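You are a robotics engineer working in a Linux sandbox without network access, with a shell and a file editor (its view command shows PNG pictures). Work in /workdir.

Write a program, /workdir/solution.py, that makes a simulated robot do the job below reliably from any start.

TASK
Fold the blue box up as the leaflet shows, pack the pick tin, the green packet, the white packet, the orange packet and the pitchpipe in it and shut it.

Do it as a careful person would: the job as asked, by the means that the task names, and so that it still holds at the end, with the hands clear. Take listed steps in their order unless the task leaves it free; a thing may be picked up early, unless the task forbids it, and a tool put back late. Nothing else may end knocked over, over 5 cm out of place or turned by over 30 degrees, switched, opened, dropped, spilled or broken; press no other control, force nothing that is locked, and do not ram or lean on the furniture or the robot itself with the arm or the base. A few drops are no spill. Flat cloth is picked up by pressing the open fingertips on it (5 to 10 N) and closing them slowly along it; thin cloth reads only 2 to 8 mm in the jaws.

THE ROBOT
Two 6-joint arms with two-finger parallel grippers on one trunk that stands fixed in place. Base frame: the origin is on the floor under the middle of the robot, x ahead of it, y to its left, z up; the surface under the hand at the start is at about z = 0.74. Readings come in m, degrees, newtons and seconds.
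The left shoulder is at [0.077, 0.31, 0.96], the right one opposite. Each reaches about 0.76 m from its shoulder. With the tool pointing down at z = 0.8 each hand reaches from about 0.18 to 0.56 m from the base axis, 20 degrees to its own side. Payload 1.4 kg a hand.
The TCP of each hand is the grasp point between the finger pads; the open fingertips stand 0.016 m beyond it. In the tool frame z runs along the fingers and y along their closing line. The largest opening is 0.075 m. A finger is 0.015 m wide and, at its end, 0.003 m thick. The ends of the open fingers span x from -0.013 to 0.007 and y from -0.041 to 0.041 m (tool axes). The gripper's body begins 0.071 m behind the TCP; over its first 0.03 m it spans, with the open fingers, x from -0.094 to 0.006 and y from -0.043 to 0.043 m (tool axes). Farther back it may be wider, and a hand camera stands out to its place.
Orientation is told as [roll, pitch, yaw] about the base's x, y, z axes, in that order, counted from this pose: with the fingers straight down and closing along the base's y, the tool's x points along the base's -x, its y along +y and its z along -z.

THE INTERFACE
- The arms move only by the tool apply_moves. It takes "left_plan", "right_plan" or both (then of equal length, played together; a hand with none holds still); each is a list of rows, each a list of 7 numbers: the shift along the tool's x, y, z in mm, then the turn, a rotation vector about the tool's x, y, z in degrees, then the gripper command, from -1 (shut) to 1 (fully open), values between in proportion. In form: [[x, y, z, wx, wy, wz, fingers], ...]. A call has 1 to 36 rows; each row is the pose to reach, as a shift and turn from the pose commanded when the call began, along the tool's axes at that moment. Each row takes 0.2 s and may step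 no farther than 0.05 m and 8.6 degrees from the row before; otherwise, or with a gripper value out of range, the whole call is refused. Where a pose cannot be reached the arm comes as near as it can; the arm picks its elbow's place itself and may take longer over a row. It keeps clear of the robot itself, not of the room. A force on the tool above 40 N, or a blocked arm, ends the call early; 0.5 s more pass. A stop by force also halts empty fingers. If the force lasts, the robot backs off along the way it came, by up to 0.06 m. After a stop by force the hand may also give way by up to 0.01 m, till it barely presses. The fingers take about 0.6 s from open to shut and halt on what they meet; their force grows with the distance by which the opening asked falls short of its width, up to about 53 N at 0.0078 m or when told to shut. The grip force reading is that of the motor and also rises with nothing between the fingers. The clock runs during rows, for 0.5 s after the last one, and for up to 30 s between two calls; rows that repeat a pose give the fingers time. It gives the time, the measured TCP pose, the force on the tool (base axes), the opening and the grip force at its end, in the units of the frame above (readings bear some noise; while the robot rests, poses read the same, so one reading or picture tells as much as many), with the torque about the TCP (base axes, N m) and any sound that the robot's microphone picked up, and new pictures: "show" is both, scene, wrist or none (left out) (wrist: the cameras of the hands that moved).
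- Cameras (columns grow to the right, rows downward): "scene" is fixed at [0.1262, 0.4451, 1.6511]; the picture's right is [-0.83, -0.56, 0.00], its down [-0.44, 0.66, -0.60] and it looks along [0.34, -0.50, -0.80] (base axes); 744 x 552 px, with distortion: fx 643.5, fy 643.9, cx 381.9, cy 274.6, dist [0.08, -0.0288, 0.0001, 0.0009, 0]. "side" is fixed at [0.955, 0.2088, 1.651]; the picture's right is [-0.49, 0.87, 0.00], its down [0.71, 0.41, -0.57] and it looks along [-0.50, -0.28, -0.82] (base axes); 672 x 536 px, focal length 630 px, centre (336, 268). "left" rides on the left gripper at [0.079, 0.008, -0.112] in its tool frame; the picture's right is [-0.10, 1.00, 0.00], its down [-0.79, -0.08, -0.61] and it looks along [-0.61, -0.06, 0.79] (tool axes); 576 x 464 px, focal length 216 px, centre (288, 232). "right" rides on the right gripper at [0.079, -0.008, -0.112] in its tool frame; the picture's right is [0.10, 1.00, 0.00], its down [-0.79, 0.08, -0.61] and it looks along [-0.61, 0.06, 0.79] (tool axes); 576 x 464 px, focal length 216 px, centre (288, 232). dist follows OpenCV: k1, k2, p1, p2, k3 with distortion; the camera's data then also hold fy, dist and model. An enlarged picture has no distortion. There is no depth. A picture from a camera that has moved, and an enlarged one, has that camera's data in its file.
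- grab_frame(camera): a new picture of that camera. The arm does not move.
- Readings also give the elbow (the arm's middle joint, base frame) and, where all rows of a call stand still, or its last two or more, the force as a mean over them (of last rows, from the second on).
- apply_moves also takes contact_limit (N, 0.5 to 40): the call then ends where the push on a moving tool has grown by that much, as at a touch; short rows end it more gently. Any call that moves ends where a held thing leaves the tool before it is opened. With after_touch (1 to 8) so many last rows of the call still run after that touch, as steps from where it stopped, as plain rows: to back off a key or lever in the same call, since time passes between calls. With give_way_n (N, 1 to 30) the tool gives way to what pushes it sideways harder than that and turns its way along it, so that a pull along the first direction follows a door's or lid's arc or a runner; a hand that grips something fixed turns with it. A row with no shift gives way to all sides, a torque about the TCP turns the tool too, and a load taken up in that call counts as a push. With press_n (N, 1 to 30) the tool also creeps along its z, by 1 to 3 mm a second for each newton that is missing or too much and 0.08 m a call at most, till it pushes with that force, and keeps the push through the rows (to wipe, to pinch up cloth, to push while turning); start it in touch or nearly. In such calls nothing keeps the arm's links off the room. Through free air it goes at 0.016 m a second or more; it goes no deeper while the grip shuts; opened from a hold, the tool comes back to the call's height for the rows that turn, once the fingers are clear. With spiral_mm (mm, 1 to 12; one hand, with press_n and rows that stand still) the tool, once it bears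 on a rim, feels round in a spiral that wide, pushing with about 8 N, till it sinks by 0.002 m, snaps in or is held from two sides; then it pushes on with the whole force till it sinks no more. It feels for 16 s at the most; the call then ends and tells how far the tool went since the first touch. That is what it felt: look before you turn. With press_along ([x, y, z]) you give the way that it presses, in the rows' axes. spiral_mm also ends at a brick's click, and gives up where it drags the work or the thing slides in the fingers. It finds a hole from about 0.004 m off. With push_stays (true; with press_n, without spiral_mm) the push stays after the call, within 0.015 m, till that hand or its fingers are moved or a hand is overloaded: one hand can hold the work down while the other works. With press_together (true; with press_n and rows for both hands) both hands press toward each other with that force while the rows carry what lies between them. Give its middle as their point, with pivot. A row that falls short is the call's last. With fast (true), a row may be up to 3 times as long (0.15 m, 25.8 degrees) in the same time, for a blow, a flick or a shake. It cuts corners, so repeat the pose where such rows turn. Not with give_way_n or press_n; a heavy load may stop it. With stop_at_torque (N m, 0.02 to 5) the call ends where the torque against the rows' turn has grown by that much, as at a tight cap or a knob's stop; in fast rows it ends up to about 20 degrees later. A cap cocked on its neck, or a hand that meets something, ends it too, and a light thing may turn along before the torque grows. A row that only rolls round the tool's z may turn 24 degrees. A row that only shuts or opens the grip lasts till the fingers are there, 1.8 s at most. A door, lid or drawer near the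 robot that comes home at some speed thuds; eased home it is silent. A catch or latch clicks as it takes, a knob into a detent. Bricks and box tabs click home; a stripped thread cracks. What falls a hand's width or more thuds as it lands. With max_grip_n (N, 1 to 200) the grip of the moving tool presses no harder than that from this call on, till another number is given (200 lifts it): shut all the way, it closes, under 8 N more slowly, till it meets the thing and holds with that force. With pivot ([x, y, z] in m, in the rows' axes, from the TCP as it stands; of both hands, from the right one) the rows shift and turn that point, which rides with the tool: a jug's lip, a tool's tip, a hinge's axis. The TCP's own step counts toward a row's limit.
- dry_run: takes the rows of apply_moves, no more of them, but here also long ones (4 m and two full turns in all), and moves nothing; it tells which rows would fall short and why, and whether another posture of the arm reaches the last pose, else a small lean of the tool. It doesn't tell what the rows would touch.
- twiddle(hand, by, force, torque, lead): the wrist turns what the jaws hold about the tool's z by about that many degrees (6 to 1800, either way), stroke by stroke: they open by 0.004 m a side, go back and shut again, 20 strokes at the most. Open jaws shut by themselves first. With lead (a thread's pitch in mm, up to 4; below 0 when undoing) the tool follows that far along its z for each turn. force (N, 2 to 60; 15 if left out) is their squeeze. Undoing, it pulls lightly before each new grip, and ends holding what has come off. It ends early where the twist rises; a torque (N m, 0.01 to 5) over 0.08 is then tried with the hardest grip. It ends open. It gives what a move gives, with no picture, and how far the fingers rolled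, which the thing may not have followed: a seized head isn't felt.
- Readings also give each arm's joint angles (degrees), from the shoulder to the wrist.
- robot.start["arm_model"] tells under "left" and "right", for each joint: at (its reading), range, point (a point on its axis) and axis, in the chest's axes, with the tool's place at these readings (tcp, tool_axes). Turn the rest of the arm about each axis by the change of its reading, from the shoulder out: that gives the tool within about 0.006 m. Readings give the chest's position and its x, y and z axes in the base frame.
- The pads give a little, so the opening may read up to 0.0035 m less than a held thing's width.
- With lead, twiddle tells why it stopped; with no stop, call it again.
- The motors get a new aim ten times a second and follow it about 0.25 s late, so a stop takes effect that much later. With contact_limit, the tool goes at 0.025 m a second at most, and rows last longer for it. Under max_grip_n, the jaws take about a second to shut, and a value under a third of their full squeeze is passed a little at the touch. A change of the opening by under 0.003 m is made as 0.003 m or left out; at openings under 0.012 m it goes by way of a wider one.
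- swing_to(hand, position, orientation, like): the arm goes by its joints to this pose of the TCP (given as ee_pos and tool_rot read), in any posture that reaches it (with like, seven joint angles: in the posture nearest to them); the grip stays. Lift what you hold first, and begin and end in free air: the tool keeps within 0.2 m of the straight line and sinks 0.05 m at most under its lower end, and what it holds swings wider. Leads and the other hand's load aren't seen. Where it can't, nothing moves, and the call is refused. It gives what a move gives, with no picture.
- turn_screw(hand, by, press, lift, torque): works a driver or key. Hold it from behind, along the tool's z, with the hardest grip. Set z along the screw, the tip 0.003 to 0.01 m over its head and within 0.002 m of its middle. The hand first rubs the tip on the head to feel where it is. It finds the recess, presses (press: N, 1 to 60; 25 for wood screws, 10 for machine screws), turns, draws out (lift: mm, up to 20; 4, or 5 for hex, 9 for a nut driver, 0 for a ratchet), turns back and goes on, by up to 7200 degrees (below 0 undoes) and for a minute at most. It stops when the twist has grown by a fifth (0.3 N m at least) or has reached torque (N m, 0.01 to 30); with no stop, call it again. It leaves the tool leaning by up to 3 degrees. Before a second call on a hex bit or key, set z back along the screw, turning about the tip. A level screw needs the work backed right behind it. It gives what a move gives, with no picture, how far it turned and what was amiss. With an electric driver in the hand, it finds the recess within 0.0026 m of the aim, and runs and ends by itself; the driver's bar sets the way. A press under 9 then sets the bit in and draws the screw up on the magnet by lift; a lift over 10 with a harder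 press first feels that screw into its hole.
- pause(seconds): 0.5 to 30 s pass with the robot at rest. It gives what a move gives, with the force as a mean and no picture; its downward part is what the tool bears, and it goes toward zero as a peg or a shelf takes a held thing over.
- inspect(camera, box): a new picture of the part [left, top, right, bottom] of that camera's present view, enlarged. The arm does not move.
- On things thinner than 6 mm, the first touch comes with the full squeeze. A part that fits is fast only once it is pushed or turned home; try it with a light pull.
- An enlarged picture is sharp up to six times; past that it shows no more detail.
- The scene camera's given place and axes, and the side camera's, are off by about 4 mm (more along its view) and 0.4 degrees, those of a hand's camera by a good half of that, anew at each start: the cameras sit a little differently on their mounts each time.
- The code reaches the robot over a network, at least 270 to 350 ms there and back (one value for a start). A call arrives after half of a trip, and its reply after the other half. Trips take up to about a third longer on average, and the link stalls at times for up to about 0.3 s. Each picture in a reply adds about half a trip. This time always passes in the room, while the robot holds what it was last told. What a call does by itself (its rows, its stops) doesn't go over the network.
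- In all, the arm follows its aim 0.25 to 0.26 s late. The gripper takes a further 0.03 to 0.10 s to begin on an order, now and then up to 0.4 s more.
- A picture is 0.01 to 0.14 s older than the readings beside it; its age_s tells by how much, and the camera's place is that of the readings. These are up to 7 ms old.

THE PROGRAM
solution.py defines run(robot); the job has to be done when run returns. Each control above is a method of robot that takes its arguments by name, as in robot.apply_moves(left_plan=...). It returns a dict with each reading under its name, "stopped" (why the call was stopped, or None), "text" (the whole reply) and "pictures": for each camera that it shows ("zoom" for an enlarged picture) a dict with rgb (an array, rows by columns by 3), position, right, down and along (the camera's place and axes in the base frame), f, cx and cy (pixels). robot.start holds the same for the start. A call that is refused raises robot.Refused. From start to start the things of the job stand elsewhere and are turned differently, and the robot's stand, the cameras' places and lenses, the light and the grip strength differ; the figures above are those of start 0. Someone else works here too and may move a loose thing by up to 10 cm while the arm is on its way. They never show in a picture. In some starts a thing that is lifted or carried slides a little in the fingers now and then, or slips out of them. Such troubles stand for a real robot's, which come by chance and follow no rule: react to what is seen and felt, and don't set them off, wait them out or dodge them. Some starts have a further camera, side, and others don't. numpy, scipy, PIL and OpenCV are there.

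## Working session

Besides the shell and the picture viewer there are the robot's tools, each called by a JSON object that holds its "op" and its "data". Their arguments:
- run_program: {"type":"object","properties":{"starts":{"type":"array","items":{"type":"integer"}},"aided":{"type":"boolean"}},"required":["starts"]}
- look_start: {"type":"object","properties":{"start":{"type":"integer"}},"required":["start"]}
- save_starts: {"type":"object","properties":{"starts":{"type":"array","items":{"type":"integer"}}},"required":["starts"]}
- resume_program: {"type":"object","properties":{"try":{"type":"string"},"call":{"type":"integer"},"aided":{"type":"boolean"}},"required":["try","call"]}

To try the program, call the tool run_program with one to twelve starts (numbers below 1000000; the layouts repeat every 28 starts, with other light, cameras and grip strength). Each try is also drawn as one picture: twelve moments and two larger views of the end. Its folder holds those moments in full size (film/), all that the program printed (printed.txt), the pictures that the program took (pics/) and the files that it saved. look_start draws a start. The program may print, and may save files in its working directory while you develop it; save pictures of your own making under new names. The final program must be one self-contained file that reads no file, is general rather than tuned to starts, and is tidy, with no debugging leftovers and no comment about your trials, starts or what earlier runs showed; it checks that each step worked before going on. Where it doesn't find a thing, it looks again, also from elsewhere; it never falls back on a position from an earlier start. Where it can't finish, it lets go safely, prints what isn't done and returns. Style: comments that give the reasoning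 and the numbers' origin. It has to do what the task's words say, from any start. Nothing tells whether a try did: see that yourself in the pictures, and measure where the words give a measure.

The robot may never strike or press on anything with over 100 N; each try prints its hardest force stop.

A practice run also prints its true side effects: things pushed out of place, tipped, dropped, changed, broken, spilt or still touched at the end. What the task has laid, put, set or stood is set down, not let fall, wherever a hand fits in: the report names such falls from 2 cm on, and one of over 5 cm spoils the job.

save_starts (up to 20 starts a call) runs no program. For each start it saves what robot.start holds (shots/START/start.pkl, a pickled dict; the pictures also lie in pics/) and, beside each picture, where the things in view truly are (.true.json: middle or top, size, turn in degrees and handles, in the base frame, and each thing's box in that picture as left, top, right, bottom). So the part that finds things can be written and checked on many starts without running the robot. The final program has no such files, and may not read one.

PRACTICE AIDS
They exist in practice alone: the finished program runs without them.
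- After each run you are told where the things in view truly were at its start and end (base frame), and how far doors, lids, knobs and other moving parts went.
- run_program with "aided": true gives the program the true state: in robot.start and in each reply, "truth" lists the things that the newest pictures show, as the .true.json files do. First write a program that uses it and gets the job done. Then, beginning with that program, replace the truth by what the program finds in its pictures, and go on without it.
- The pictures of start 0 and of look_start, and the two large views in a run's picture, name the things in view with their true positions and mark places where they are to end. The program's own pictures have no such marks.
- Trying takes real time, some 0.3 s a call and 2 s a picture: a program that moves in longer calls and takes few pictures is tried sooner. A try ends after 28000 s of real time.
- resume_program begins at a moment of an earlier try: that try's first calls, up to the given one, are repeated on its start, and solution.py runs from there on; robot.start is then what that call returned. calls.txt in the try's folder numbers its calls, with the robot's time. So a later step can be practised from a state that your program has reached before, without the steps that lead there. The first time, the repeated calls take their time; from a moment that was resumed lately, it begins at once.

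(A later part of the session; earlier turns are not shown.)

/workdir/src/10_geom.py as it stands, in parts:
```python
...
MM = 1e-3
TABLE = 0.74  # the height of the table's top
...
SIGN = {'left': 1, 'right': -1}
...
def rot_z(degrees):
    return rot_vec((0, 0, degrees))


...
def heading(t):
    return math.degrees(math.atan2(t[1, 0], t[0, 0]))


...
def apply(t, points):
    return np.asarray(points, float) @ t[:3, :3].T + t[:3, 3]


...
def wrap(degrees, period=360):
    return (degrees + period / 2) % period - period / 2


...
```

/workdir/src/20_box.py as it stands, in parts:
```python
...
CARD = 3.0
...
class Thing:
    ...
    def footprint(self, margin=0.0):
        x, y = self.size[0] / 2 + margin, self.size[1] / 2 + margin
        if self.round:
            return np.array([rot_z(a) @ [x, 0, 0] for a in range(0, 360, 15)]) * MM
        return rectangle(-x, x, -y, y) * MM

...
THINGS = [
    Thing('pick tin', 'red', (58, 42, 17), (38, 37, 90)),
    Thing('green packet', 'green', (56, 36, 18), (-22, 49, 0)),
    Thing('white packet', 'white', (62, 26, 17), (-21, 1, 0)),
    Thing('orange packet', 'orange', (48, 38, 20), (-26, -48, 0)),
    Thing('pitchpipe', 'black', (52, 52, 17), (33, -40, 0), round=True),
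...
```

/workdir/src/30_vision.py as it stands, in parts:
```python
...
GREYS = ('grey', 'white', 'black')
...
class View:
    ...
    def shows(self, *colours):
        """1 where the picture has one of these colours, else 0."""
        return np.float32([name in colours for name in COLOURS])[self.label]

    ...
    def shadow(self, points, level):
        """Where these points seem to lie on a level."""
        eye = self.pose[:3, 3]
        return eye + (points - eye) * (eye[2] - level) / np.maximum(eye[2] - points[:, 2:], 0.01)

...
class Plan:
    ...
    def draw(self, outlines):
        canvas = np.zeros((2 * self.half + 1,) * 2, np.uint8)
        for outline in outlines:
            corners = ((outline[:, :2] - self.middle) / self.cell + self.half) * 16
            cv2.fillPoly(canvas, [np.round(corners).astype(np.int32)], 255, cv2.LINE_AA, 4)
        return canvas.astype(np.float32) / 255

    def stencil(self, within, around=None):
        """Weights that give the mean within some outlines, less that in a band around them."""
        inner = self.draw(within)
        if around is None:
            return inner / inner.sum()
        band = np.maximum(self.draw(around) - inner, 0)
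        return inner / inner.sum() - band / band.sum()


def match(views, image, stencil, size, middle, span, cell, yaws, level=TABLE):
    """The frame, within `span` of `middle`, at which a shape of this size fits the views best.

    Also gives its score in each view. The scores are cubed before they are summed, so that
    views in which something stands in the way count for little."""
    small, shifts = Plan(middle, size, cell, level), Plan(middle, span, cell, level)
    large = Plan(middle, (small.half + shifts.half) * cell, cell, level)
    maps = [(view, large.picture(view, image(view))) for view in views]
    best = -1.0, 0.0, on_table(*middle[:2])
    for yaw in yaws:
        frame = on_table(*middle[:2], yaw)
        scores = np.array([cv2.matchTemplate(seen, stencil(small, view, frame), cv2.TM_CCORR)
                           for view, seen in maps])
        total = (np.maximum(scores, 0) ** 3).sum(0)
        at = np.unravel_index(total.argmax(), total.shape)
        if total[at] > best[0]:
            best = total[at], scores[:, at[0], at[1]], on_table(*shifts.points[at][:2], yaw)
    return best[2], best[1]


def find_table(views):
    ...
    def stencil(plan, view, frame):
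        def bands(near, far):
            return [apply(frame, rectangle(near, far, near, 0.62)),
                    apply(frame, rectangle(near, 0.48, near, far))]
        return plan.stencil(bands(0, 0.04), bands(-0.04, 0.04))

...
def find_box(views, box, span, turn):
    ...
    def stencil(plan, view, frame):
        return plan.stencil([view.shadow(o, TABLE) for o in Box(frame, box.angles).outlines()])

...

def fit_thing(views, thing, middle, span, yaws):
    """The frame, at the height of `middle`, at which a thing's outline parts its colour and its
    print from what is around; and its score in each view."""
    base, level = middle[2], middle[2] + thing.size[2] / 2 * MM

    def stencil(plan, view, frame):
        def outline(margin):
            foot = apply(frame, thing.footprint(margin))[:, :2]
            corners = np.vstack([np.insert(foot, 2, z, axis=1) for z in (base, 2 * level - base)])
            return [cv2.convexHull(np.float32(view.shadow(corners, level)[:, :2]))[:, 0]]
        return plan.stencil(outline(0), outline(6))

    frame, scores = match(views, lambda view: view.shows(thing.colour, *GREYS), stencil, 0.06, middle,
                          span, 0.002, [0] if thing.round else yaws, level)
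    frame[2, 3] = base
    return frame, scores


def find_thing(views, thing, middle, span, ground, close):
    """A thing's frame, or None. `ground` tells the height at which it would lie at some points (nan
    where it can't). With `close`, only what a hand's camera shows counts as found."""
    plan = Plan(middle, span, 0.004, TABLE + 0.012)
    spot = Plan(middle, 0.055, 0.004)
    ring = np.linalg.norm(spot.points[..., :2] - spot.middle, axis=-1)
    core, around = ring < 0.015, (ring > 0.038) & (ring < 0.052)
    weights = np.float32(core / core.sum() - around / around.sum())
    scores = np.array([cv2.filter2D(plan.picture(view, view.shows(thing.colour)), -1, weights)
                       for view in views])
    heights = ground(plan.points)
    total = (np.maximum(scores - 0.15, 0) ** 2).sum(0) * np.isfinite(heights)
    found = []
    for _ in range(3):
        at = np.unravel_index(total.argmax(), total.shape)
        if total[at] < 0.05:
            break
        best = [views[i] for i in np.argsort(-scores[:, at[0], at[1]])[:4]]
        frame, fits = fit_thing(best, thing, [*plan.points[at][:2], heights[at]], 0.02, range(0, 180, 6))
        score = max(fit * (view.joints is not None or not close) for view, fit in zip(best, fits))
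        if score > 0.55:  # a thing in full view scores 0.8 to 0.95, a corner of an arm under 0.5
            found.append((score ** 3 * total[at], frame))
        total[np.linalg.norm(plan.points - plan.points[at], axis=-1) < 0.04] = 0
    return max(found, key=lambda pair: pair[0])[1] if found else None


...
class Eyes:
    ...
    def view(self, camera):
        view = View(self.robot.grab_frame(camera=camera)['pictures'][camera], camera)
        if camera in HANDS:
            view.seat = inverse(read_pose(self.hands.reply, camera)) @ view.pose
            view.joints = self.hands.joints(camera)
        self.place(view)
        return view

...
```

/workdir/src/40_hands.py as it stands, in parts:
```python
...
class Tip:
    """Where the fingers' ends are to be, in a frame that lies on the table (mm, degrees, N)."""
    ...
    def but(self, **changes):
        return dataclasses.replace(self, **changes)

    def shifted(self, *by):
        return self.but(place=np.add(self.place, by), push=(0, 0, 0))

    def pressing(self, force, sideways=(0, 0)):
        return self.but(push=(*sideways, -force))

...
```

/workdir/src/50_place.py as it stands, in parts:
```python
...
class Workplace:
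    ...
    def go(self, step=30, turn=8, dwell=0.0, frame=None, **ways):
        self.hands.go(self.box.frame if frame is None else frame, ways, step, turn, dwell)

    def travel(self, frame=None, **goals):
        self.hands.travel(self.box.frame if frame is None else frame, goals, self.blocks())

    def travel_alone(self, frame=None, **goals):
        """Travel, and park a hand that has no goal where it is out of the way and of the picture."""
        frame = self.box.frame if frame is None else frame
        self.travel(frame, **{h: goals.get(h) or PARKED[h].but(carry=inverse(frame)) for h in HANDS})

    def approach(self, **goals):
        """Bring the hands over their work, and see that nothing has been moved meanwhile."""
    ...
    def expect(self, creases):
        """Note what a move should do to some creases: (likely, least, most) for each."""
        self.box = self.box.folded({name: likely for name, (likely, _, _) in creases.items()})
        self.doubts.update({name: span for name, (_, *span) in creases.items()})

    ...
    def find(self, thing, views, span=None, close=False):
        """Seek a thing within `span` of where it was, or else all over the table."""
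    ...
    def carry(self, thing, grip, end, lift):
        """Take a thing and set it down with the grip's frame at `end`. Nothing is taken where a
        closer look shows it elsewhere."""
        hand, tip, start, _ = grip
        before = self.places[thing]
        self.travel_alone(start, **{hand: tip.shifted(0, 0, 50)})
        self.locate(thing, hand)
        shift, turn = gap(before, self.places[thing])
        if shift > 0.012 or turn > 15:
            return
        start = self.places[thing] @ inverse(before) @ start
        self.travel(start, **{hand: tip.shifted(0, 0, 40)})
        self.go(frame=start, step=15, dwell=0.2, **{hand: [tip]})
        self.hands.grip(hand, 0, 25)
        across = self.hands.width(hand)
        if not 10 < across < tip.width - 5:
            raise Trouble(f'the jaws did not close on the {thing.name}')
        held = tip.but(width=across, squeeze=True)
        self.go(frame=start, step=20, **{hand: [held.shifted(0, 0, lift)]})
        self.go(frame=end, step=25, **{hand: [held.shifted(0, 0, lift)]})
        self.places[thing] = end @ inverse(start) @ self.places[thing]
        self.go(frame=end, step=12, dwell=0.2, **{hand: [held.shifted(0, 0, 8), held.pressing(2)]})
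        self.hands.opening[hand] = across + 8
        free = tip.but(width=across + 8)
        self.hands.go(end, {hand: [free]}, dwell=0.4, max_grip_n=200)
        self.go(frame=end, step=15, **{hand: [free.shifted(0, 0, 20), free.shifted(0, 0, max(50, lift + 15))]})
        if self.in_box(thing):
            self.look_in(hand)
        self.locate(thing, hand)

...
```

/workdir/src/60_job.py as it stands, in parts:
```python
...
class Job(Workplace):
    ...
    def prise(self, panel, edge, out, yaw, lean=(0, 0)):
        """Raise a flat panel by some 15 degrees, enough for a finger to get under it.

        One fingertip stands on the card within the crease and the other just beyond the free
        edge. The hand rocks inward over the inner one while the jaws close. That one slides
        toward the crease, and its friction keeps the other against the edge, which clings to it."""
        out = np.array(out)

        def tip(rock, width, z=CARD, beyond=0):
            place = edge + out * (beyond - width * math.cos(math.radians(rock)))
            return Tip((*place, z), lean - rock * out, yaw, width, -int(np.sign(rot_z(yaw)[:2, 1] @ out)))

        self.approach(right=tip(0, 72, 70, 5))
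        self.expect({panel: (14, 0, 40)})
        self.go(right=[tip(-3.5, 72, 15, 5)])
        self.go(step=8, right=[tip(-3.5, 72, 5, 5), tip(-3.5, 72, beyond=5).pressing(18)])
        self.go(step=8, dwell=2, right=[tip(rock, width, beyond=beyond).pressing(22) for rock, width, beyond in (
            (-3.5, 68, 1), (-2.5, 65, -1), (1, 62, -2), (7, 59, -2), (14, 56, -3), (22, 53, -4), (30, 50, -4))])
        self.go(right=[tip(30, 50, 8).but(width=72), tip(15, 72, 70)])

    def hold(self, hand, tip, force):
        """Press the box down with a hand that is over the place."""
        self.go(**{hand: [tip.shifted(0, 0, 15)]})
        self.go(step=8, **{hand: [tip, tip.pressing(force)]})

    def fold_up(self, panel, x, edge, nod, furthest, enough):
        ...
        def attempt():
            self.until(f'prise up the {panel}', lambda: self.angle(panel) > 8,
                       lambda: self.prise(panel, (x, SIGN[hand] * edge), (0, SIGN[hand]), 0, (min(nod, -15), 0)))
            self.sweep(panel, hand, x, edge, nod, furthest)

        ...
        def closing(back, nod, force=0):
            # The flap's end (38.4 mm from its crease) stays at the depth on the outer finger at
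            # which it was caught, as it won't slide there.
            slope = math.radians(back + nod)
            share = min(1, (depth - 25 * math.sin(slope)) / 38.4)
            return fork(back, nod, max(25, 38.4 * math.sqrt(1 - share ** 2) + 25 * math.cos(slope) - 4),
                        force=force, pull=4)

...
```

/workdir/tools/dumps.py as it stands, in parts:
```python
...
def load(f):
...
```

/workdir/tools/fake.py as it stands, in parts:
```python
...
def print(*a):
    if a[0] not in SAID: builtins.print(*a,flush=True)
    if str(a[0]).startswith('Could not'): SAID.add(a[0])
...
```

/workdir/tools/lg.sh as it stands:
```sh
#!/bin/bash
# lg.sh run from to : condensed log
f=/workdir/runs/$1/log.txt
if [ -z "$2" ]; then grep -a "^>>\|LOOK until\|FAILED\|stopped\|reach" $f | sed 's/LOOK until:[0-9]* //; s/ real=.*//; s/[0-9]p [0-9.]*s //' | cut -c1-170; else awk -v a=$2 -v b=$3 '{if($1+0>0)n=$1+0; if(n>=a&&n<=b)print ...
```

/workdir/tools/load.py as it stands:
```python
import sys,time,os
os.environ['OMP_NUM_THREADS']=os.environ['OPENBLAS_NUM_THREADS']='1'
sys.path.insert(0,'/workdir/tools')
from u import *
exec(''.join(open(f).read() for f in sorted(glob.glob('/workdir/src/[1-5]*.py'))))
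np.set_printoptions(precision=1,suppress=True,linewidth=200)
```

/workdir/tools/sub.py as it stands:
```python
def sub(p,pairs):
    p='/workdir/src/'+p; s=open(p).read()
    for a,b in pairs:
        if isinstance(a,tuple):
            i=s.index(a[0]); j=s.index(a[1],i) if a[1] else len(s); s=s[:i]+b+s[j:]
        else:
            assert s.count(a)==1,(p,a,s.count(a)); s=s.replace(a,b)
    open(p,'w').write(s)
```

{"op": "run_program", "data": {"starts": [2,7,9,10], "aided": true}}

```text
start 2: the program ran to its end; ended at 247 s after 186 calls; force stops 0; side effects: none; picture: runs/069_start2/film.png
truly, at the start (base frame, m): blue box middle [0.457, -0.178, 0.741], turned -120.0 degrees; pick tin middle [0.551, -0.007, 0.748], turned -179.0 degrees; blue box inside top [0.458, -0.179, 0.743], turned -120.0 degrees; green packet middle [0.338, 0.058, 0.749], turned 90.0 degrees; white packet middle [0.659, 0.038, 0.748], turned -165.0 degrees; orange packet middle [0.352, -0.345, 0.75], turned -32.0 degrees; pitchpipe middle [0.517, -0.411, 0.748], turned 57.0 degrees; blue box right front ear middle [0.317, -0.224, 0.741], turned to -0.0 degrees (shut 90.0, open 0.0); blue box right side middle [0.401, -0.273, 0.741], turned to 0.0 degrees (shut 90.0, open 0.0); blue box front wall middle [0.375, -0.13, 0.741], turned to -0.0 degrees (shut 90.0, open 0.0); blue box wall top middle [0.352, -0.116, 0.741], turned to -0.0 degrees (shut 90.0, open 0.0); blue box right back ear middle [0.483, -0.321, 0.741], turned to 0.0 degrees (shut 90.0, open 0.0); blue box inner wall middle [0.329, -0.103, 0.741], turned to 0.0 degrees (shut 90.0, open 0.0); blue box left front ear middle [0.429, -0.034, 0.741], turned to -0.0 degrees (shut 90.0,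 open 0.0); blue box back wall middle [0.539, -0.227, 0.741], turned to -0.0 degrees (shut 90.0, open 0.0); hand brush middle [0.455, 0.335, 0.889], turned -88.0 degrees
truly, at the end (base frame, m): blue box middle [0.428, -0.127, 0.742], turned -94.0 degrees; pick tin middle [0.552, 0.119, 0.748], turned -179.0 degrees; blue box inside top [0.429, -0.127, 0.743], turned -94.0 degrees; green packet middle [0.357, 0.09, 0.749], turned 90.0 degrees; white packet middle [0.662, 0.077, 0.748], turned -162.0 degrees; orange packet middle [0.352, -0.345, 0.75], turned -32.0 degrees; pitchpipe middle [0.517, -0.411, 0.748], turned 57.0 degrees; blue box inner wall middle [0.279, -0.116, 0.742], turned to 0.1 degrees (shut 90.0, open 0.0); blue box wall top middle [0.306, -0.118, 0.742], turned to 1.3 degrees (shut 90.0, open 0.0); blue box front wall middle [0.333, -0.12, 0.742], turned to -0.1 degrees (shut 90.0, open 0.0); blue box right front ear middle [0.322, -0.229, 0.742], turned to 0.4 degrees (shut 90.0, open 0.0); blue box right side middle [0.419, -0.237, 0.742], turned to 0.1 degrees (shut 90.0, open 0.0); blue box left front ear middle [0.339, -0.01, 0.742], turned to 0.4 degrees (shut 90.0, open 0.0); blue box left side middle [0.436, -0.017, 0.742], turned to 0.1 degrees (shut 90.0, open 0.0); hand brush middle [0.455, 0.335, 0.889], turned -88.0 degrees; blue box back wall middle [0.523, -0.134, 0.741], turned to 0.0 degrees (shut 90.0, open 0.0)
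truly, parts that move: blue box right front ear turns from 90 (shut) to 0 (open) degrees: -0 at the start, -0.1 to 0.4 on the way, 0.4 at the end; blue box right side turns from 90 (shut) to 0 (open) degrees: 0 at the start, -0.1 to 13.6 on the way, 0.1 at the end; blue box front wall turns from 90 (shut) to 0 (open) degrees: -0 at the start, -0.2 to 0.7 on the way, -0.1 at the end; blue box wall top turns from 90 (shut) to 0 (open) degrees: -0 at the start, -0 to 7.7 on the way, 1.3 at the end; blue box right back ear turns from 90 (shut) to 0 (open) degrees: 0 at the start, 0 to 0.1 on the way, 0.1 at the end; blue box inner wall turns from 90 (shut) to 0 (open) degrees: 0 at the start, 0 to 7.5 on the way, 0.1 at the end; blue box left front ear turns from 90 (shut) to 0 (open) degrees: -0 at the start, -0.1 to 0.4 on the way, 0.4 at the end; blue box back wall turns from 90 (shut) to 0 (open) degrees: -0 at the start, -0 to 0.1 on the way, 0 at the end
nod -15 F 15: rs w60 g5 F26 =14; ls w60 g0 F26 =0; inner w63 g11 F20 =15;
nod 0 F 15: rs w61 g3 F18 =13; ls w62 g11 F22 =14; inner w62 g9 F19 =15;
done

start 7: the program ran to its end; ended at 348 s after 247 calls; force stops 1, the hardest at 40 N; side effects: none; picture: runs/069_start7/film.png
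truly, at the start (base frame, m): blue box middle [0.404, -0.213, 0.741], turned -75.0 degrees; pick tin middle [0.314, -0.007, 0.748], turned -144.0 degrees; blue box inside top [0.406, -0.213, 0.743], turned -75.0 degrees; green packet middle [0.399, -0.02, 0.749], turned -178.0 degrees; white packet middle [0.511, 0.042, 0.748], turned -38.0 degrees; orange packet middle [0.371, -0.473, 0.75], turned -128.0 degrees; pitchpipe middle [0.546, -0.388, 0.748], turned -28.0 degrees; hand brush middle [0.405, 0.285, 0.889], turned -88.0 degrees; blue box right front ear middle [0.339, -0.345, 0.741], turned to -0.0 degrees (shut 90.0, open 0.0); blue box inner wall middle [0.261, -0.252, 0.741], turned to -0.0 degrees (shut 90.0, open 0.0); blue box wall top middle [0.286, -0.245, 0.741], turned to -0.0 degrees (shut 90.0, open 0.0); blue box front wall middle [0.312, -0.238, 0.741], turned to -0.0 degrees (shut 90.0, open 0.0); sponge middle [0.402, 0.575, 0.866]; blue box right side middle [0.433, -0.32, 0.741], turned to 0.0 degrees (shut 90.0, open 0.0); sanding block middle [0.485, 0.575, 0.865], turned -84.0 degrees; maple blank middle [0.574, 0.47, 0.862], turned -90.0 degrees
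truly, at the end (base frame, m): blue box middle [0.422, -0.137, 0.742], turned -92.0 degrees; pick tin middle [0.308, 0.071, 0.748], turned -149.0 degrees; blue box inside top [0.424, -0.137, 0.743], turned -92.0 degrees; green packet middle [0.559, 0.095, 0.749], turned 174.0 degrees; white packet middle [0.393, 0.103, 0.748], turned -38.0 degrees; orange packet middle [0.371, -0.473, 0.75], turned -128.0 degrees; pitchpipe middle [0.546, -0.388, 0.748], turned -28.0 degrees; blue box wall top middle [0.3, -0.132, 0.742], turned to 1.4 degrees (shut 90.0, open 0.0); blue box inner wall middle [0.274, -0.131, 0.742], turned to 0.1 degrees (shut 90.0, open 0.0); blue box front wall middle [0.327, -0.133, 0.742], turned to -0.1 degrees (shut 90.0, open 0.0); blue box right front ear middle [0.321, -0.243, 0.742], turned to 0.3 degrees (shut 90.0, open 0.0); blue box right side middle [0.418, -0.247, 0.742], turned to 1.8 degrees (shut 90.0, open 0.0); blue box left front ear middle [0.329, -0.023, 0.742], turned to 0.3 degrees (shut 90.0, open 0.0); blue box left side middle [0.427, -0.027, 0.742], turned to 0.1 degrees (shut 90.0, open 0.0); hand brush middle [0.405, 0.285, 0.889], turned -88.0 degrees; blue box back wall middle [0.518, -0.14, 0.742], turned to -0.0 degrees (shut 90.0, open 0.0)
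truly, parts that move: blue box right front ear turns from 90 (shut) to 0 (open) degrees: -0 at the start, -0.1 to 0.3 on the way, 0.3 at the end; blue box inner wall turns from 90 (shut) to 0 (open) degrees: -0 at the start, -0 to 7.4 on the way, 0.1 at the end; blue box wall top turns from 90 (shut) to 0 (open) degrees: -0 at the start, -0 to 7.6 on the way, 1.4 at the end; blue box front wall turns from 90 (shut) to 0 (open) degrees: -0 at the start, -0.3 to 0.5 on the way, -0.1 at the end; blue box right side turns from 90 (shut) to 0 (open) degrees: 0 at the start, 0 to 15 on the way, 1.8 at the end; blue box left side turns from 90 (shut) to 0 (open) degrees: 0 at the start, -0.1 to 14.3 on the way, 0.1 at the end; blue box left front ear turns from 90 (shut) to 0 (open) degrees: -0 at the start, -0.1 to 0.3 on the way, 0.3 at the end; blue box left back ear turns from 90 (shut) to 0 (open) degrees: 0 at the start, 0 to 0.2 on the way, 0.2 at the end
nod -15 F 15: rs w63 g14 F26 =15; ls w61 g3 F28 =14; inner w60 g4 F22 =14;
nod 0 F 15: stopped in row 2 (right hand): the force on the tool passed ls w61 g4 F23 =14; inner w62 g13 F22 =15;
done

start 9: the program ran to its end; ended at 177 s after 135 calls; force stops 0; side effects: none; picture: runs/069_start9/film.png
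truly, at the start (base frame, m): blue box middle [0.388, -0.119, 0.741], turned -107.0 degrees; pick tin middle [0.601, 0.138, 0.748], turned 115.0 degrees; blue box inside top [0.39, -0.119, 0.743], turned -107.0 degrees; green packet middle [0.31, 0.117, 0.749], turned 75.0 degrees; white packet middle [0.408, 0.072, 0.748], turned 3.0 degrees; orange packet middle [0.278, -0.396, 0.75], turned 168.0 degrees; pitchpipe middle [0.369, -0.325, 0.748], turned 62.0 degrees; hand brush middle [0.355, 0.335, 0.889], turned -88.0 degrees; blue box right side middle [0.355, -0.224, 0.741], turned to 0.0 degrees (shut 90.0, open 0.0); blue box right front ear middle [0.262, -0.195, 0.741], turned to -0.0 degrees (shut 90.0, open 0.0); blue box right back ear middle [0.446, -0.252, 0.741], turned to 0.0 degrees (shut 90.0, open 0.0); sponge middle [0.352, 0.625, 0.866]; blue box front wall middle [0.297, -0.09, 0.741], turned to -0.0 degrees (shut 90.0, open 0.0); blue box wall top middle [0.271, -0.082, 0.741], turned to -0.0 degrees (shut 90.0, open 0.0); blue box inner wall middle [0.246, -0.074, 0.741], turned to 0.0 degrees (shut 90.0, open 0.0); blue box back wall middle [0.479, -0.147, 0.741], turned to -0.0 degrees (shut 90.0, open 0.0)
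truly, at the end (base frame, m): blue box middle [0.418, -0.117, 0.742], turned -93.0 degrees; pick tin middle [0.601, 0.138, 0.748], turned 115.0 degrees; blue box inside top [0.419, -0.118, 0.743], turned -93.0 degrees; green packet middle [0.31, 0.117, 0.749], turned 75.0 degrees; white packet middle [0.388, 0.112, 0.748], turned 2.0 degrees; orange packet middle [0.278, -0.396, 0.75], turned 168.0 degrees; pitchpipe middle [0.369, -0.325, 0.748], turned 62.0 degrees; blue box inner wall middle [0.269, -0.109, 0.742], turned to 0.1 degrees (shut 90.0, open 0.0); blue box wall top middle [0.296, -0.11, 0.742], turned to 1.3 degrees (shut 90.0, open 0.0); blue box front wall middle [0.323, -0.112, 0.742], turned to -0.1 degrees (shut 90.0, open 0.0); blue box right front ear middle [0.314, -0.221, 0.742], turned to 0.2 degrees (shut 90.0, open 0.0); blue box right side middle [0.411, -0.227, 0.742], turned to 0.1 degrees (shut 90.0, open 0.0); blue box left front ear middle [0.327, -0.002, 0.742], turned to 0.2 degrees (shut 90.0, open 0.0); hand brush middle [0.355, 0.335, 0.889], turned -88.0 degrees; blue box left side middle [0.424, -0.007, 0.742], turned to 0.1 degrees (shut 90.0, open 0.0); blue box back wall middle [0.513, -0.123, 0.742], turned to 0.0 degrees (shut 90.0, open 0.0)
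truly, parts that move: blue box right side turns from 90 (shut) to 0 (open) degrees: 0 at the start, 0 to 14 on the way, 0.1 at the end; blue box right front ear turns from 90 (shut) to 0 (open) degrees: -0 at the start, -0 to 0.2 on the way, 0.2 at the end; blue box right back ear turns from 90 (shut) to 0 (open) degrees: 0 at the start, 0 to 0.2 on the way, 0.2 at the end; blue box front wall turns from 90 (shut) to 0 (open) degrees: -0 at the start, -0.2 to 0.7 on the way, -0.1 at the end; blue box wall top turns from 90 (shut) to 0 (open) degrees: -0 at the start, -0 to 7.6 on the way, 1.3 at the end; blue box inner wall turns from 90 (shut) to 0 (open) degrees: 0 at the start, -0.7 to 7.2 on the way, 0.1 at the end; blue box back wall turns from 90 (shut) to 0 (open) degrees: -0 at the start, -0.1 to 0.2 on the way, 0 at the end; blue box left front ear turns from 90 (shut) to 0 (open) degrees: -0 at the start, -0 to 0.3 on the way, 0.2 at the end
nod -15 F 15: rs w61 g7 F23 =13; ls w62 g8 F24 =14; inner w63 g12 F22 =14;
nod 0 F 15: rs w61 g3 F16 =14; ls w61 g6 F21 =15; inner w62 g11 F19 =15;
done

start 10: the program ran to its end; ended at 123 s after 88 calls; force stops 0; side effects: none; picture: runs/069_start10/film.png
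truly, at the start (base frame, m): blue box middle [0.426, -0.097, 0.741], turned -89.0 degrees; pick tin middle [0.482, 0.156, 0.748], turned 23.0 degrees; blue box inside top [0.428, -0.097, 0.743], turned -89.0 degrees; green packet middle [0.315, 0.168, 0.749], turned -18.0 degrees; white packet middle [0.358, 0.085, 0.748], turned 4.0 degrees; orange packet middle [0.334, -0.267, 0.75], turned -6.0 degrees; pitchpipe middle [0.527, -0.336, 0.748], turned 12.0 degrees; blue box right front ear middle [0.331, -0.209, 0.741], turned to -0.0 degrees (shut 90.0, open 0.0); blue box right side middle [0.428, -0.207, 0.741], turned to 0.0 degrees (shut 90.0, open 0.0); blue box front wall middle [0.331, -0.098, 0.741], turned to -0.0 degrees (shut 90.0, open 0.0); blue box wall top middle [0.304, -0.099, 0.741], turned to -0.0 degrees (shut 90.0, open 0.0); blue box inner wall middle [0.277, -0.1, 0.741], turned to 0.0 degrees (shut 90.0, open 0.0); blue box left front ear middle [0.326, 0.011, 0.741], turned to -0.0 degrees (shut 90.0, open 0.0); blue box right back ear middle [0.523, -0.205, 0.741], turned to 0.0 degrees (shut 90.0, open 0.0); blue box left side middle [0.424, 0.014, 0.741], turned to 0.0 degrees (shut 90.0, open 0.0); blue box back wall middle [0.521, -0.095, 0.741], turned to -0.0 degrees (shut 90.0, open 0.0)
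truly, at the end (base frame, m): blue box middle [0.423, -0.099, 0.742], turned -89.0 degrees; pick tin middle [0.482, 0.156, 0.748], turned 23.0 degrees; blue box inside top [0.424, -0.099, 0.743], turned -89.0 degrees; green packet middle [0.315, 0.168, 0.749], turned -18.0 degrees; white packet middle [0.358, 0.085, 0.748], turned 4.0 degrees; orange packet middle [0.334, -0.267, 0.75], turned -6.0 degrees; pitchpipe middle [0.527, -0.336, 0.748], turned 12.0 degrees; blue box inner wall middle [0.274, -0.101, 0.742], turned to 0.1 degrees (shut 90.0, open 0.0); blue box wall top middle [0.3, -0.101, 0.742], turned to 1.3 degrees (shut 90.0, open 0.0); blue box front wall middle [0.327, -0.101, 0.742], turned to -0.1 degrees (shut 90.0, open 0.0); blue box right front ear middle [0.327, -0.211, 0.742], turned to 0.5 degrees (shut 90.0, open 0.0); blue box right side middle [0.424, -0.209, 0.742], turned to 0.1 degrees (shut 90.0, open 0.0); blue box left front ear middle [0.323, 0.009, 0.742], turned to 0.4 degrees (shut 90.0, open 0.0); hand brush middle [0.405, 0.385, 0.889], turned -88.0 degrees; blue box left side middle [0.421, 0.011, 0.742], turned to 0.1 degrees (shut 90.0, open 0.0); blue box back wall middle [0.518, -0.097, 0.741], turned to 0.0 degrees (shut 90.0, open 0.0)
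truly, parts that move: blue box right front ear turns from 90 (shut) to 0 (open) degrees: -0 at the start, -0 to 0.6 on the way, 0.5 at the end; blue box right side turns from 90 (shut) to 0 (open) degrees: 0 at the start, 0 to 14.3 on the way, 0.1 at the end; blue box front wall turns from 90 (shut) to 0 (open) degrees: -0 at the start, -0.2 to 0.7 on the way, -0.1 at the end; blue box wall top turns from 90 (shut) to 0 (open) degrees: -0 at the start, -0 to 7.7 on the way, 1.3 at the end; blue box inner wall turns from 90 (shut) to 0 (open) degrees: 0 at the start, -0.1 to 7.4 on the way, 0.1 at the end; blue box left front ear turns from 90 (shut) to 0 (open) degrees: -0 at the start, -0 to 0.4 on the way, 0.4 at the end; blue box right back ear turns from 90 (shut) to 0 (open) degrees: 0 at the start, 0 to 0.1 on the way, 0.1 at the end; blue box left side turns from 90 (shut) to 0 (open) degrees: 0 at the start, 0 to 13.9 on the way, 0.1 at the end
nod -15 F 15: rs w62 g14 F27 =14; ls w60 g4 F25 =13; inner w62 g9 F23 =14;
nod 0 F 15: rs w62 g12 F19 =14; ls w62 g13 F23 =14; inner w62 g13 F21 =15;
done
```

```bash
cd /workdir; grep -a -B4 -A1 "stopped" runs/069_start7/log.txt | cut -c1-200; echo; grep -a "exp:" runs/069_start2/log.txt | sed -n 8,14p | cut -c1-150; echo; grep -a "drag\|^>>\|LOCATE" runs/069_start7/log.txt | cut -c1-130
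```

```text
222 LOOK exp:1985 3p 0.4s 698/663 e(1,-1)-0.8
223 exp:1985 r(-1,-104,15)w72F(0,0,2) box(1,-1,2)-1/0 
224 exp:1986 r(-2,-106,1)w71F(0,3,13) box(1,-1,1)-1/0 
225 exp:1987 r(-3,-104,1)w63F(4,0,17) box(1,-3,1)-1/0 
226 exp:1988 r(-3,-104,3)w54F(0,0,2) box(2,-0,1)-1/0 rs:2 stopped in row 2 (right hand): the force on the tool passed its limit at 40 N (the readings are from
227 let_go:1060 box(2,-0,1)-1/0 

142 exp:1985 r(-2,103,73)w72F(-4,-3,0) box(-2,-5,1)-0/0 
145 LOOK exp:1985 3p 0.3s 798/782 e(-2,-1)-0.3
146 exp:1985 r(-2,100,16)w72F(-1,-2,3) box(-2,-1,1)-0/0 
147 exp:1986 r(-3,101,6)w71F(-3,-5,21) box(-2,-1,2)-0/0 
148 exp:1987 r(-3,106,4)w60F(1,-1,23) box(-2,-1,2)-0/0 
149 exp:1988 r(-4,101,6)w53F(-1,1,26) box(-2,-1,1)-0/0 
150 exp:1991 r(2,96,67)w72F(-3,-3,-2) box(-1,-1,1)-0/0 

>> END survey call 34 t=50 real=57 cpu=7
47 LOCATE carry:1263 10p pick :(4,-0)0 moved 2
>> Could not lay the blank out (there is no free way for the hands); looking again.
67 LOCATE carry:1263 10p pick :(4,-0)0 moved 0
>> Could not lay the blank out (there is no free way for the hands); looking again.
87 LOCATE carry:1263 10p pick :(2,-0)-6 moved 2
>> Could not lay the blank out (there is no free way for the hands); looking again.
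98 LOCATE carry:1263 3p pick :(0,-2)0 moved 3
109 LOCATE carry:1285 3p pick :(0,-4)-1 moved 4
113 LOCATE carry:1263 3p green:(1,-1)-2 moved 3
124 LOCATE carry:1285 3p green:(3,-4)0 moved 0
137 LOCATE carry:1263 10p white:(-1,-3)2 moved 2
157 LOCATE carry:1285 10p white:(1,-2)2 moved 2
163 drag:1377 l(-102,110,4)w0F(0,-4,14) r(-100,-109,5)w0F(0,1,10) box(0,-1,2)-1/0 
164 drag:1380 l(-146,-2,4)w0F(-2,-4,15) r(-88,-212,4)w0F(-3,-4,12) box(-20,-83,2)15/0 
165 drag:1382 l(-99,97,3)w0F(0,-8,13) r(-100,-110,5)w0F(0,-6,8) box(0,-21,2)-0/0 
166 drag:1382 l(-96,105,3)w0F(-1,-7,12) r(-99,-104,4)w0F(-3,-3,9) box(1,-16,2)-1/0 
167 drag:1382 l(-94,107,3)w0F(-3,-9,11) r(-99,-104,4)w0F(-2,-1,9) box(2,-15,2)-1/0 
168 drag:1388 l(-99,104,74)w0F(0,1,-3) r(-102,-104,73)w0F(1,-1,-3) box(2,-15,2)-1/0 
178 drag:1377 l(-103,110,4)w0F(2,-2,12) r(-100,-112,4)w0F(2,1,11) box(2,-1,2)-1/0 
179 drag:1380 l(-100,98,4)w0F(-3,-2,11) r(-101,-122,5)w0F(-4,-3,7) box(2,-15,2)-1/0 
180 drag:1382 l(-98,106,3)w0F(-1,-7,15) r(-100,-110,4)w0F(-2,-6,9) box(3,-9,2)-1/0 
181 drag:1382 l(-97,108,3)w0F(-2,-6,14) r(-100,-109,4)w0F(-3,-6,6) box(3,-8,2)-1/0 
182 drag:1382 l(-97,108,4)w0F(-3,-6,11) r(-100,-108,4)w0F(-4,-4,10) box(4,-7,2)-1/0 
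183 drag:1388 l(-103,107,75)w0F(2,-1,-1) r(-102,-108,73)w0F(-1,-1,-2) box(4,-7,2)-1/0 
>> END lay_out call 191 t=257 real=278 cpu=18
>> END exp call 247 t=348 real=358 cpu=21
```

```bash
cd /workdir; cat tools/ov.py tools/dumps.py | cut -c1-260
```

```text
exec(open('/workdir/tools/dumps.py').read())
ims=[]; R=float(os.environ.get('R',1)); S=int(os.environ.get('S',400))
for n in sys.argv[2:]:
    d,W,views=load(f'/workdir/runs/{sys.argv[1]}/look{n}.pkl'); row=[]
    c=apply(W.box.frame,eval(os.environ.get('C','[0.06,0,0.01]')))
    for v in views[-4:]:
        k=2; im=overlay(v,W.box,k) if not os.environ.get('RAW') else cv2.resize(v.rgb[:,:,::-1],None,fx=k,fy=k,interpolation=cv2.INTER_CUBIC); x,y=v.project(c)*k; r=(150 if v.joints is None else 230)*k*R; h=S/2
        M=np.float32([[h/r,0,h-x*h/r],[0,h/r,h-y*h/r]]); row.append(cv2.warpAffine(np.ascontiguousarray(im),M,(S,S),flags=cv2.INTER_AREA))
    ims.append(row)
m=max(map(len,ims)); cv2.imwrite('/workdir/v/a.png',np.vstack([np.hstack(r+[np.zeros((S,S,3),np.uint8)]*(m-len(r))) for r in ims]))
exec(open('/workdir/tools/load.py').read().replace('[1-5]','[1-6]'))
class Stub:
    def __init__(s,d):
        s.start={**d['pics'][0][1],**d['model']}; s.start['pictures']={c:0 for c in d['mount']}
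def load(f):
    d=pickle.load(open(f,'rb')); R=Stub(d); W=Job(R); views=[]
    for k in W.eyes.errors: W.eyes.errors[k]+=d['offset'][k[0]] if isinstance(k,tuple) else d['mount'][k]
    if 'cov' in d: W.eyes.covariance=d['cov']
    for c,r in d['pics']:
        p=dict(r['pictures'][c]); p['rgb']=cv2.imdecode(p['rgb'],1); W.hands.reply=r
        R.grab_frame=lambda camera:{'pictures':{c:p}}
        v=W.eyes.view(c); v.rgb=p['rgb']; views.append(v)
    W.box=Box(*d['result']); W.table=d.get('table')
    return d,W,views
def overlay(v,box,k=1,colour=(255,255,0)):
    im=cv2.resize(v.rgb,None,fx=k,fy=k,interpolation=cv2.INTER_CUBIC)
    for o in box.outlines():
        pts=np.vstack([np.linspace(a,b,8) for a,b in zip(o,np.roll(o,-1,0))]); loc=apply(inverse(v.pose),pts); uv=((v.pixels(loc)+.5)*k-.5)
        for i in range(len(uv)-1):
            if loc[i,2]>.02 and loc[i+1,2]>.02: cv2.line(im,tuple(np.int32(uv[i]*16)),tuple(np.int32(uv[i+1]*16)),colour,1,cv2.LINE_AA,4)
    return im[:,:,::-1].copy()
```

```bash
cd /workdir; cat > /tmp/t.py <<'E'
exec(open('/workdir/tools/dumps.py').read())
ims=[]
for n,k in (('047',2),('137',2)):
    d,W,views=load(f'/workdir/runs/069_start7/look{n}.pkl'); v=views[k]; th={t.name:t for t in THINGS}[d['thing']]
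    print([x.camera for x in views[:3]], fit_thing(views[:3],th,d['old'][:3,3],0.02,range(0,180,6))[1])
    pal=np.uint8([(150,110,60),(90,50,40),(128,128,128),(0,0,255),(255,0,0),(0,255,0),(255,150,0),(255,255,255),(0,0,0)])
    ims.append(np.hstack([v.rgb,pal[v.label]]))
cv2.imwrite('v/a.png',np.vstack(ims)[:,:,::-1])
E
python3 /tmp/t.py
```

```text
['side', 'scene', 'right'] [0.1 0.4 0.5]
['side', 'scene', 'left'] [0.6 0.9 0.2]
```

View /workdir/v/a.png

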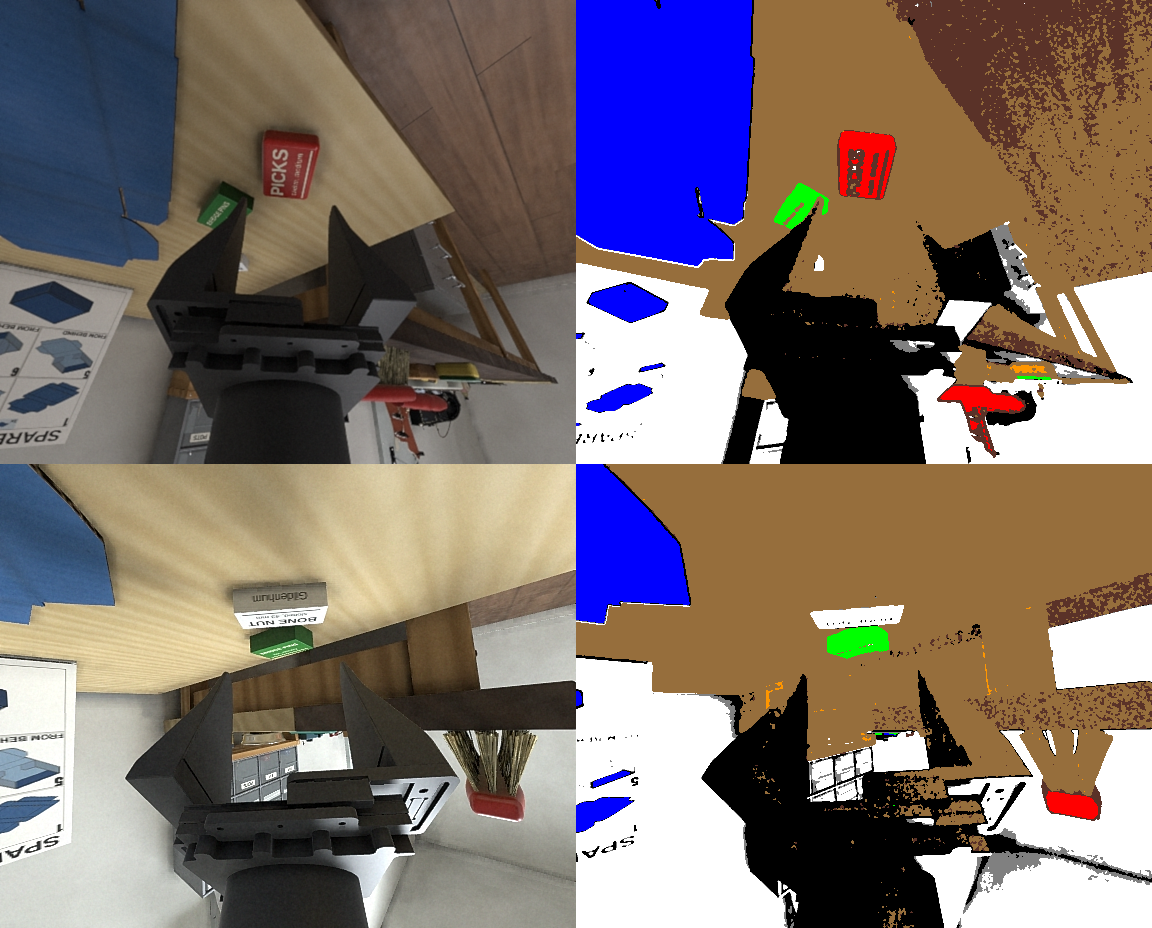

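```bash
cd /workdir; cat > tools/things.py <<'E'
exec(open('/workdir/tools/dumps.py').read())
import glob
out=[]
for f in sorted(sum([glob.glob(f'/workdir/runs/{p}/look*.pkl') for p in sys.argv[1:]],[])):
    d=pickle.load(open(f,'rb'))
    if 'thing' not in d or d['old'] is None: continue
    d,W,views=load(f); th={t.name:t for t in THINGS}[d['thing']]; t=d['truth'].get(th.name)
    vs=views[:len(W.eyes.fixed)+1]; vs=vs[-2:] if os.environ.get('NOSIDE') else vs
    W.places[th]=d['old']; ok=W.find(th,vs,0.01,True) or W.find(th,vs,0.15,True); fr=W.places[th]
    sc=fit_thing(vs[-1:],th,fr[:3,3],0.004,[heading(fr)])[1][0]
    e=(np.array(t['centre'])-fr[:3,3])*1000; a=0 if th.round else wrap(heading(fr)-t['yaw'],180)
    out.append((ok,sc,np.hypot(*e[:2]),abs(a)))
    if not ok or sc<.65 or np.hypot(*e[:2])>6 or abs(a)>7: print(f[14:],th.name,ok,round(sc,2),e[:2].round(0),round(a))
o=np.array(out,float); print(len(o),o[:,0].sum(),np.percentile(o[:,1],[0,10,50]).round(2),np.percentile(o[:,2:],[50,90],axis=0).round(1).T)
E
python3 tools/things.py '063*' '064*' '069*' 2>&1 | tail -22
python3 - <<'E'
exec(open('/workdir/tools/sub.py').read())
sub('30_vision.py',[(("    def stencil(self, within, around=None):","def match("),'''    def mean(self, within, without=()):
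        """Weights that give a picture's mean within some outlines, but not within others."""
        area = np.maximum(self.draw(within) - self.draw(without), 0)
        return area / area.sum()


'''),
("plan.stencil(bands(0, 0.04), bands(-0.04, 0.04))","plan.mean(bands(0, 0.04)) - plan.mean(bands(-0.04, 0.04), bands(0, 0.04))"),
("plan.stencil([view.shadow(o, TABLE)","plan.mean([view.shadow(o, TABLE)"),
(("def fit_thing(","def find_thing("),'''def fit_thing(views, thing, middle, span, yaws):
    """The frame, at the height of `middle`, at which a thing's top has its colour and what is
    around it has not; and its score in each view. Its sides may be in the shade and don't count."""
    base, top = middle[2], middle[2] + thing.size[2] * MM

    def stencil(plan, view, frame):
        def outline(margin, *heights):
            foot = apply(frame, thing.footprint(margin))[:, :2]
            corners = np.vstack([np.insert(foot, 2, z, axis=1) for z in heights])
            return [cv2.convexHull(np.float32(view.shadow(corners, top)[:, :2]))[:, 0]]
        return plan.mean(outline(0, top)) - plan.mean(outline(6, base, top), outline(0, base, top))

    def image(view):  # the print is grey, or blurs into other hues, so it is closed over
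        square = np.ones((5, 5) if view.joints is None else (9, 9))
        return np.maximum(view.shows(*GREYS), cv2.morphologyEx(view.shows(thing.colour), cv2.MORPH_CLOSE, square))

    frame, scores = match(views, image, stencil, 0.07, middle, span, 0.002, [0] if thing.round else yaws, top)
    frame[2, 3] = base
    return frame, scores


''')])
E
echo; python3 tools/things.py '063*' '064*' '069*' 2>&1 | tail -22
```

```text
064_start2/look047.pkl green packet True 0.87 [  1. -10.] 0
064_start2/look058.pkl green packet True 0.72 [ 3. -5.] 1
064_start2/look062.pkl white packet True 0.81 [ 2. -6.] -3
064_start2/look073.pkl white packet True 0.91 [ 2. -7.] 0
064_start7/look047.pkl pick tin False 0.56 [ 2. -3.] 0
069_start2/look032.pkl pick tin True 0.58 [ 6. -6.] -1
069_start2/look043.pkl pick tin True 0.58 [ 3. -7.] 0
069_start2/look047.pkl green packet True 0.84 [ 1. -9.] 0
069_start2/look074.pkl white packet True 0.83 [ 3. -6.] 0
069_start2/look087.pkl pick tin True 0.6 [ 4. -6.] -1
069_start2/look098.pkl pick tin True 0.59 [ 3. -8.] -1
069_start7/look047.pkl pick tin False 0.55 [ 2. -3.] 0
069_start7/look067.pkl pick tin False 0.56 [ 4. -3.] 0
069_start7/look087.pkl pick tin False 0.54 [ 4. -3.] 0
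069_start7/look098.pkl pick tin True 0.59 [ 0. -5.] 0
069_start7/look109.pkl pick tin True 0.62 [ 0. -7.] -1
069_start7/look124.pkl green packet True 0.84 [ 3. -7.] 0
069_start7/look137.pkl white packet False 0.55 [-1. -4.] 2
069_start7/look157.pkl white packet False 0.54 [ 1. -3.] 2
069_start9/look049.pkl white packet True 0.87 [6. 1.] -2
50 40.0 [0.  0.5 0.7] [[5.4 9.5]
 [1.  3. ]]

063_start2/look037.pkl pick tin True 0.84 [ 7. -5.] -5
063_start2/look065.pkl white packet True 0.92 [ 4. -6.] 1
063_start2/look175.pkl green packet True 0.86 [ 5. -3.] -1
063_start4/look537.pkl pick tin True 0.81 [ 3. -5.] 1
063_start4/look567.pkl pick tin False -0.0 [ -44. -238.] 9
064_start2/look032.pkl pick tin True 0.8 [ 6. -5.] -1
064_start2/look043.pkl pick tin True 0.8 [ 9. -7.] -6
064_start2/look047.pkl green packet True 0.95 [ 1. -6.] 0
064_start2/look062.pkl white packet True 0.87 [ 2. -6.] 3
064_start2/look073.pkl white packet True 0.91 [ 2. -7.] 0
069_start2/look032.pkl pick tin True 0.8 [ 4. -6.] -1
069_start2/look043.pkl pick tin True 0.82 [ 7. -5.] 0
069_start2/look047.pkl green packet True 0.93 [ 1. -7.] 0
069_start2/look074.pkl white packet True 0.89 [ 3. -6.] 0
069_start2/look087.pkl pick tin True 0.8 [ 4. -6.] -7
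069_start2/look098.pkl pick tin True 0.81 [ 3. -6.] -1
069_start7/look109.pkl pick tin True 0.89 [ 0. -7.] -1
069_start7/look124.pkl green packet True 0.91 [ 5. -7.] 0
069_start7/look157.pkl white packet True 0.92 [ 3. -7.] 2
069_start9/look049.pkl white packet True 0.89 [6. 1.] -2
50 49.0 [-0.   0.8  0.9] [[5.4 8.3]
 [1.  3.1]]
```

```bash
cd /workdir; python3 - <<'E'
exec(open('/workdir/tools/sub.py').read())
sub('60_job.py',[(("        One fingertip stands on the card within the crease","    def hold("),'''        One fingertip stands on the card within the crease and the other on the table beyond the
        free edge. The jaws close till the inner one slides, and its friction then keeps the other
        against the edge. That clings to it as the hand rocks inward and the jaws go on closing."""
        out = np.array(out)

        def tip(rock, width, beyond, z=CARD):
            place = edge + out * (beyond - width * math.cos(math.radians(rock)))
            return Tip((*place, z), lean - rock * out, yaw, width, -int(np.sign(rot_z(yaw)[:2, 1] @ out)))

        self.approach(right=tip(0, 74, 8, 70))
        self.expect({panel: (14, 0, 40)})
        self.go(right=[tip(-3.5, 74, 8, 15)])
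        self.go(step=8, right=[tip(-3.5, 74, 8, 5), tip(-3.5, 74, 8).pressing(9)])
        self.go(step=8, dwell=0.2, right=[tip(-3, 67, 1).pressing(13), tip(-3, 60, -3).pressing(14)])
        self.go(step=8, dwell=2, right=[tip(rock, width, -4).pressing(16) for rock, width in
                                        ((2, 57), (9, 54), (16, 54), (23, 51), (30, 48))])
        self.go(right=[tip(30, 48, 0, 8).but(width=72), tip(15, 72, 0, 70)])

'''),("(0, SIGN[hand]), 0, (min(nod, -15), 0)))","(0, SIGN[hand]), 0, (min(nod, -5), 0)))")])
sub('50_place.py',[("        self.travel(start, **{hand: tip.shifted(0, 0, 40)})","        self.travel_alone(start, **{hand: tip.shifted(0, 0, 40)})")])
E
tools/lg.sh 064_start0 | tail -22; grep -an "END turn_ears" runs/064_start0/log.txt
```

```text
>> END raise_sides call 188 t=266
203 880/859 e(0,-1)0.6 ls:76(75) lfe:90(90)
218 755/737 e(-0,0)0.5 ls:71(71) lbe:89(89)
233 780/747 e(0,-1)-0.3 rs:76(76) rfe:88(88)
248 764/714 e(-0,-1)0.5 rs:69(69) rbe:92(92)
>> END turn_ears call 248 t=371
259 716/692 e(-0,-0)-0.1 inner:2(0)
270 715/697 e(-0,-0)0.0 inner:4(3)
278 roll_inner_wall:1628 r(-188,-46,48)w0F(0,0,2) box(-0,1,1)0/0 right hand out of reach, approached as far as the arm can: row 2 (row 2: the arm would meet the robo
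>> Could not lock the front wall (out of reach); looking again.
285 895/836 e(0,0)-0.2 front:-2(0) top:5(4) inner:6(3) ls:79(79) rs:72(71)
293 roll_inner_wall:1628 r(-187,-46,49)w0F(0,0,2) box(-0,5,2)-0/0 right hand out of reach, approached as far as the arm can: row 2 (row 2: the arm would meet the robo
>> Could not lock the front wall (out of reach); looking again.
300 891/848 e(-0,0)-0.2 front:-2(0) top:5(4) inner:6(3) ls:78(77) rs:72(71)
301 reach_for_box:1341 r(2,-89,76)w45F(-2,0,0) box(-0,0,1)-0/0 
304 LOOK reach_for_box:1342 833/800 e(-0,1)-0.1
324 roll_inner_wall:1639 l(1,99,3)w2F(1,0,12) r(-69,-46,10)w17F(-1,0,1) box(-2,15,1)-2/0 inner:95 top:75 stopped in row 3 (right hand): the held thing left the tool; the 
337 723/647 e(1,1)-0.4 front:44(44) top:41(43) inner:59(59) ls:81(80) rs:80(81)
367 829/720 e(0,1)0.5 front:17(25) top:63(32) inner:77(45) ls:79(78) rs:81(80)
>> Could not lock the front wall (something has been moved); looking again.
380 830/751 e(-0,1)-0.2 top:67(32) inner:80(45)
>> NOT DONE build_front: could not lock the front wall
149:>> END turn_ears call 248 t=371 real=422 cpu=24
```

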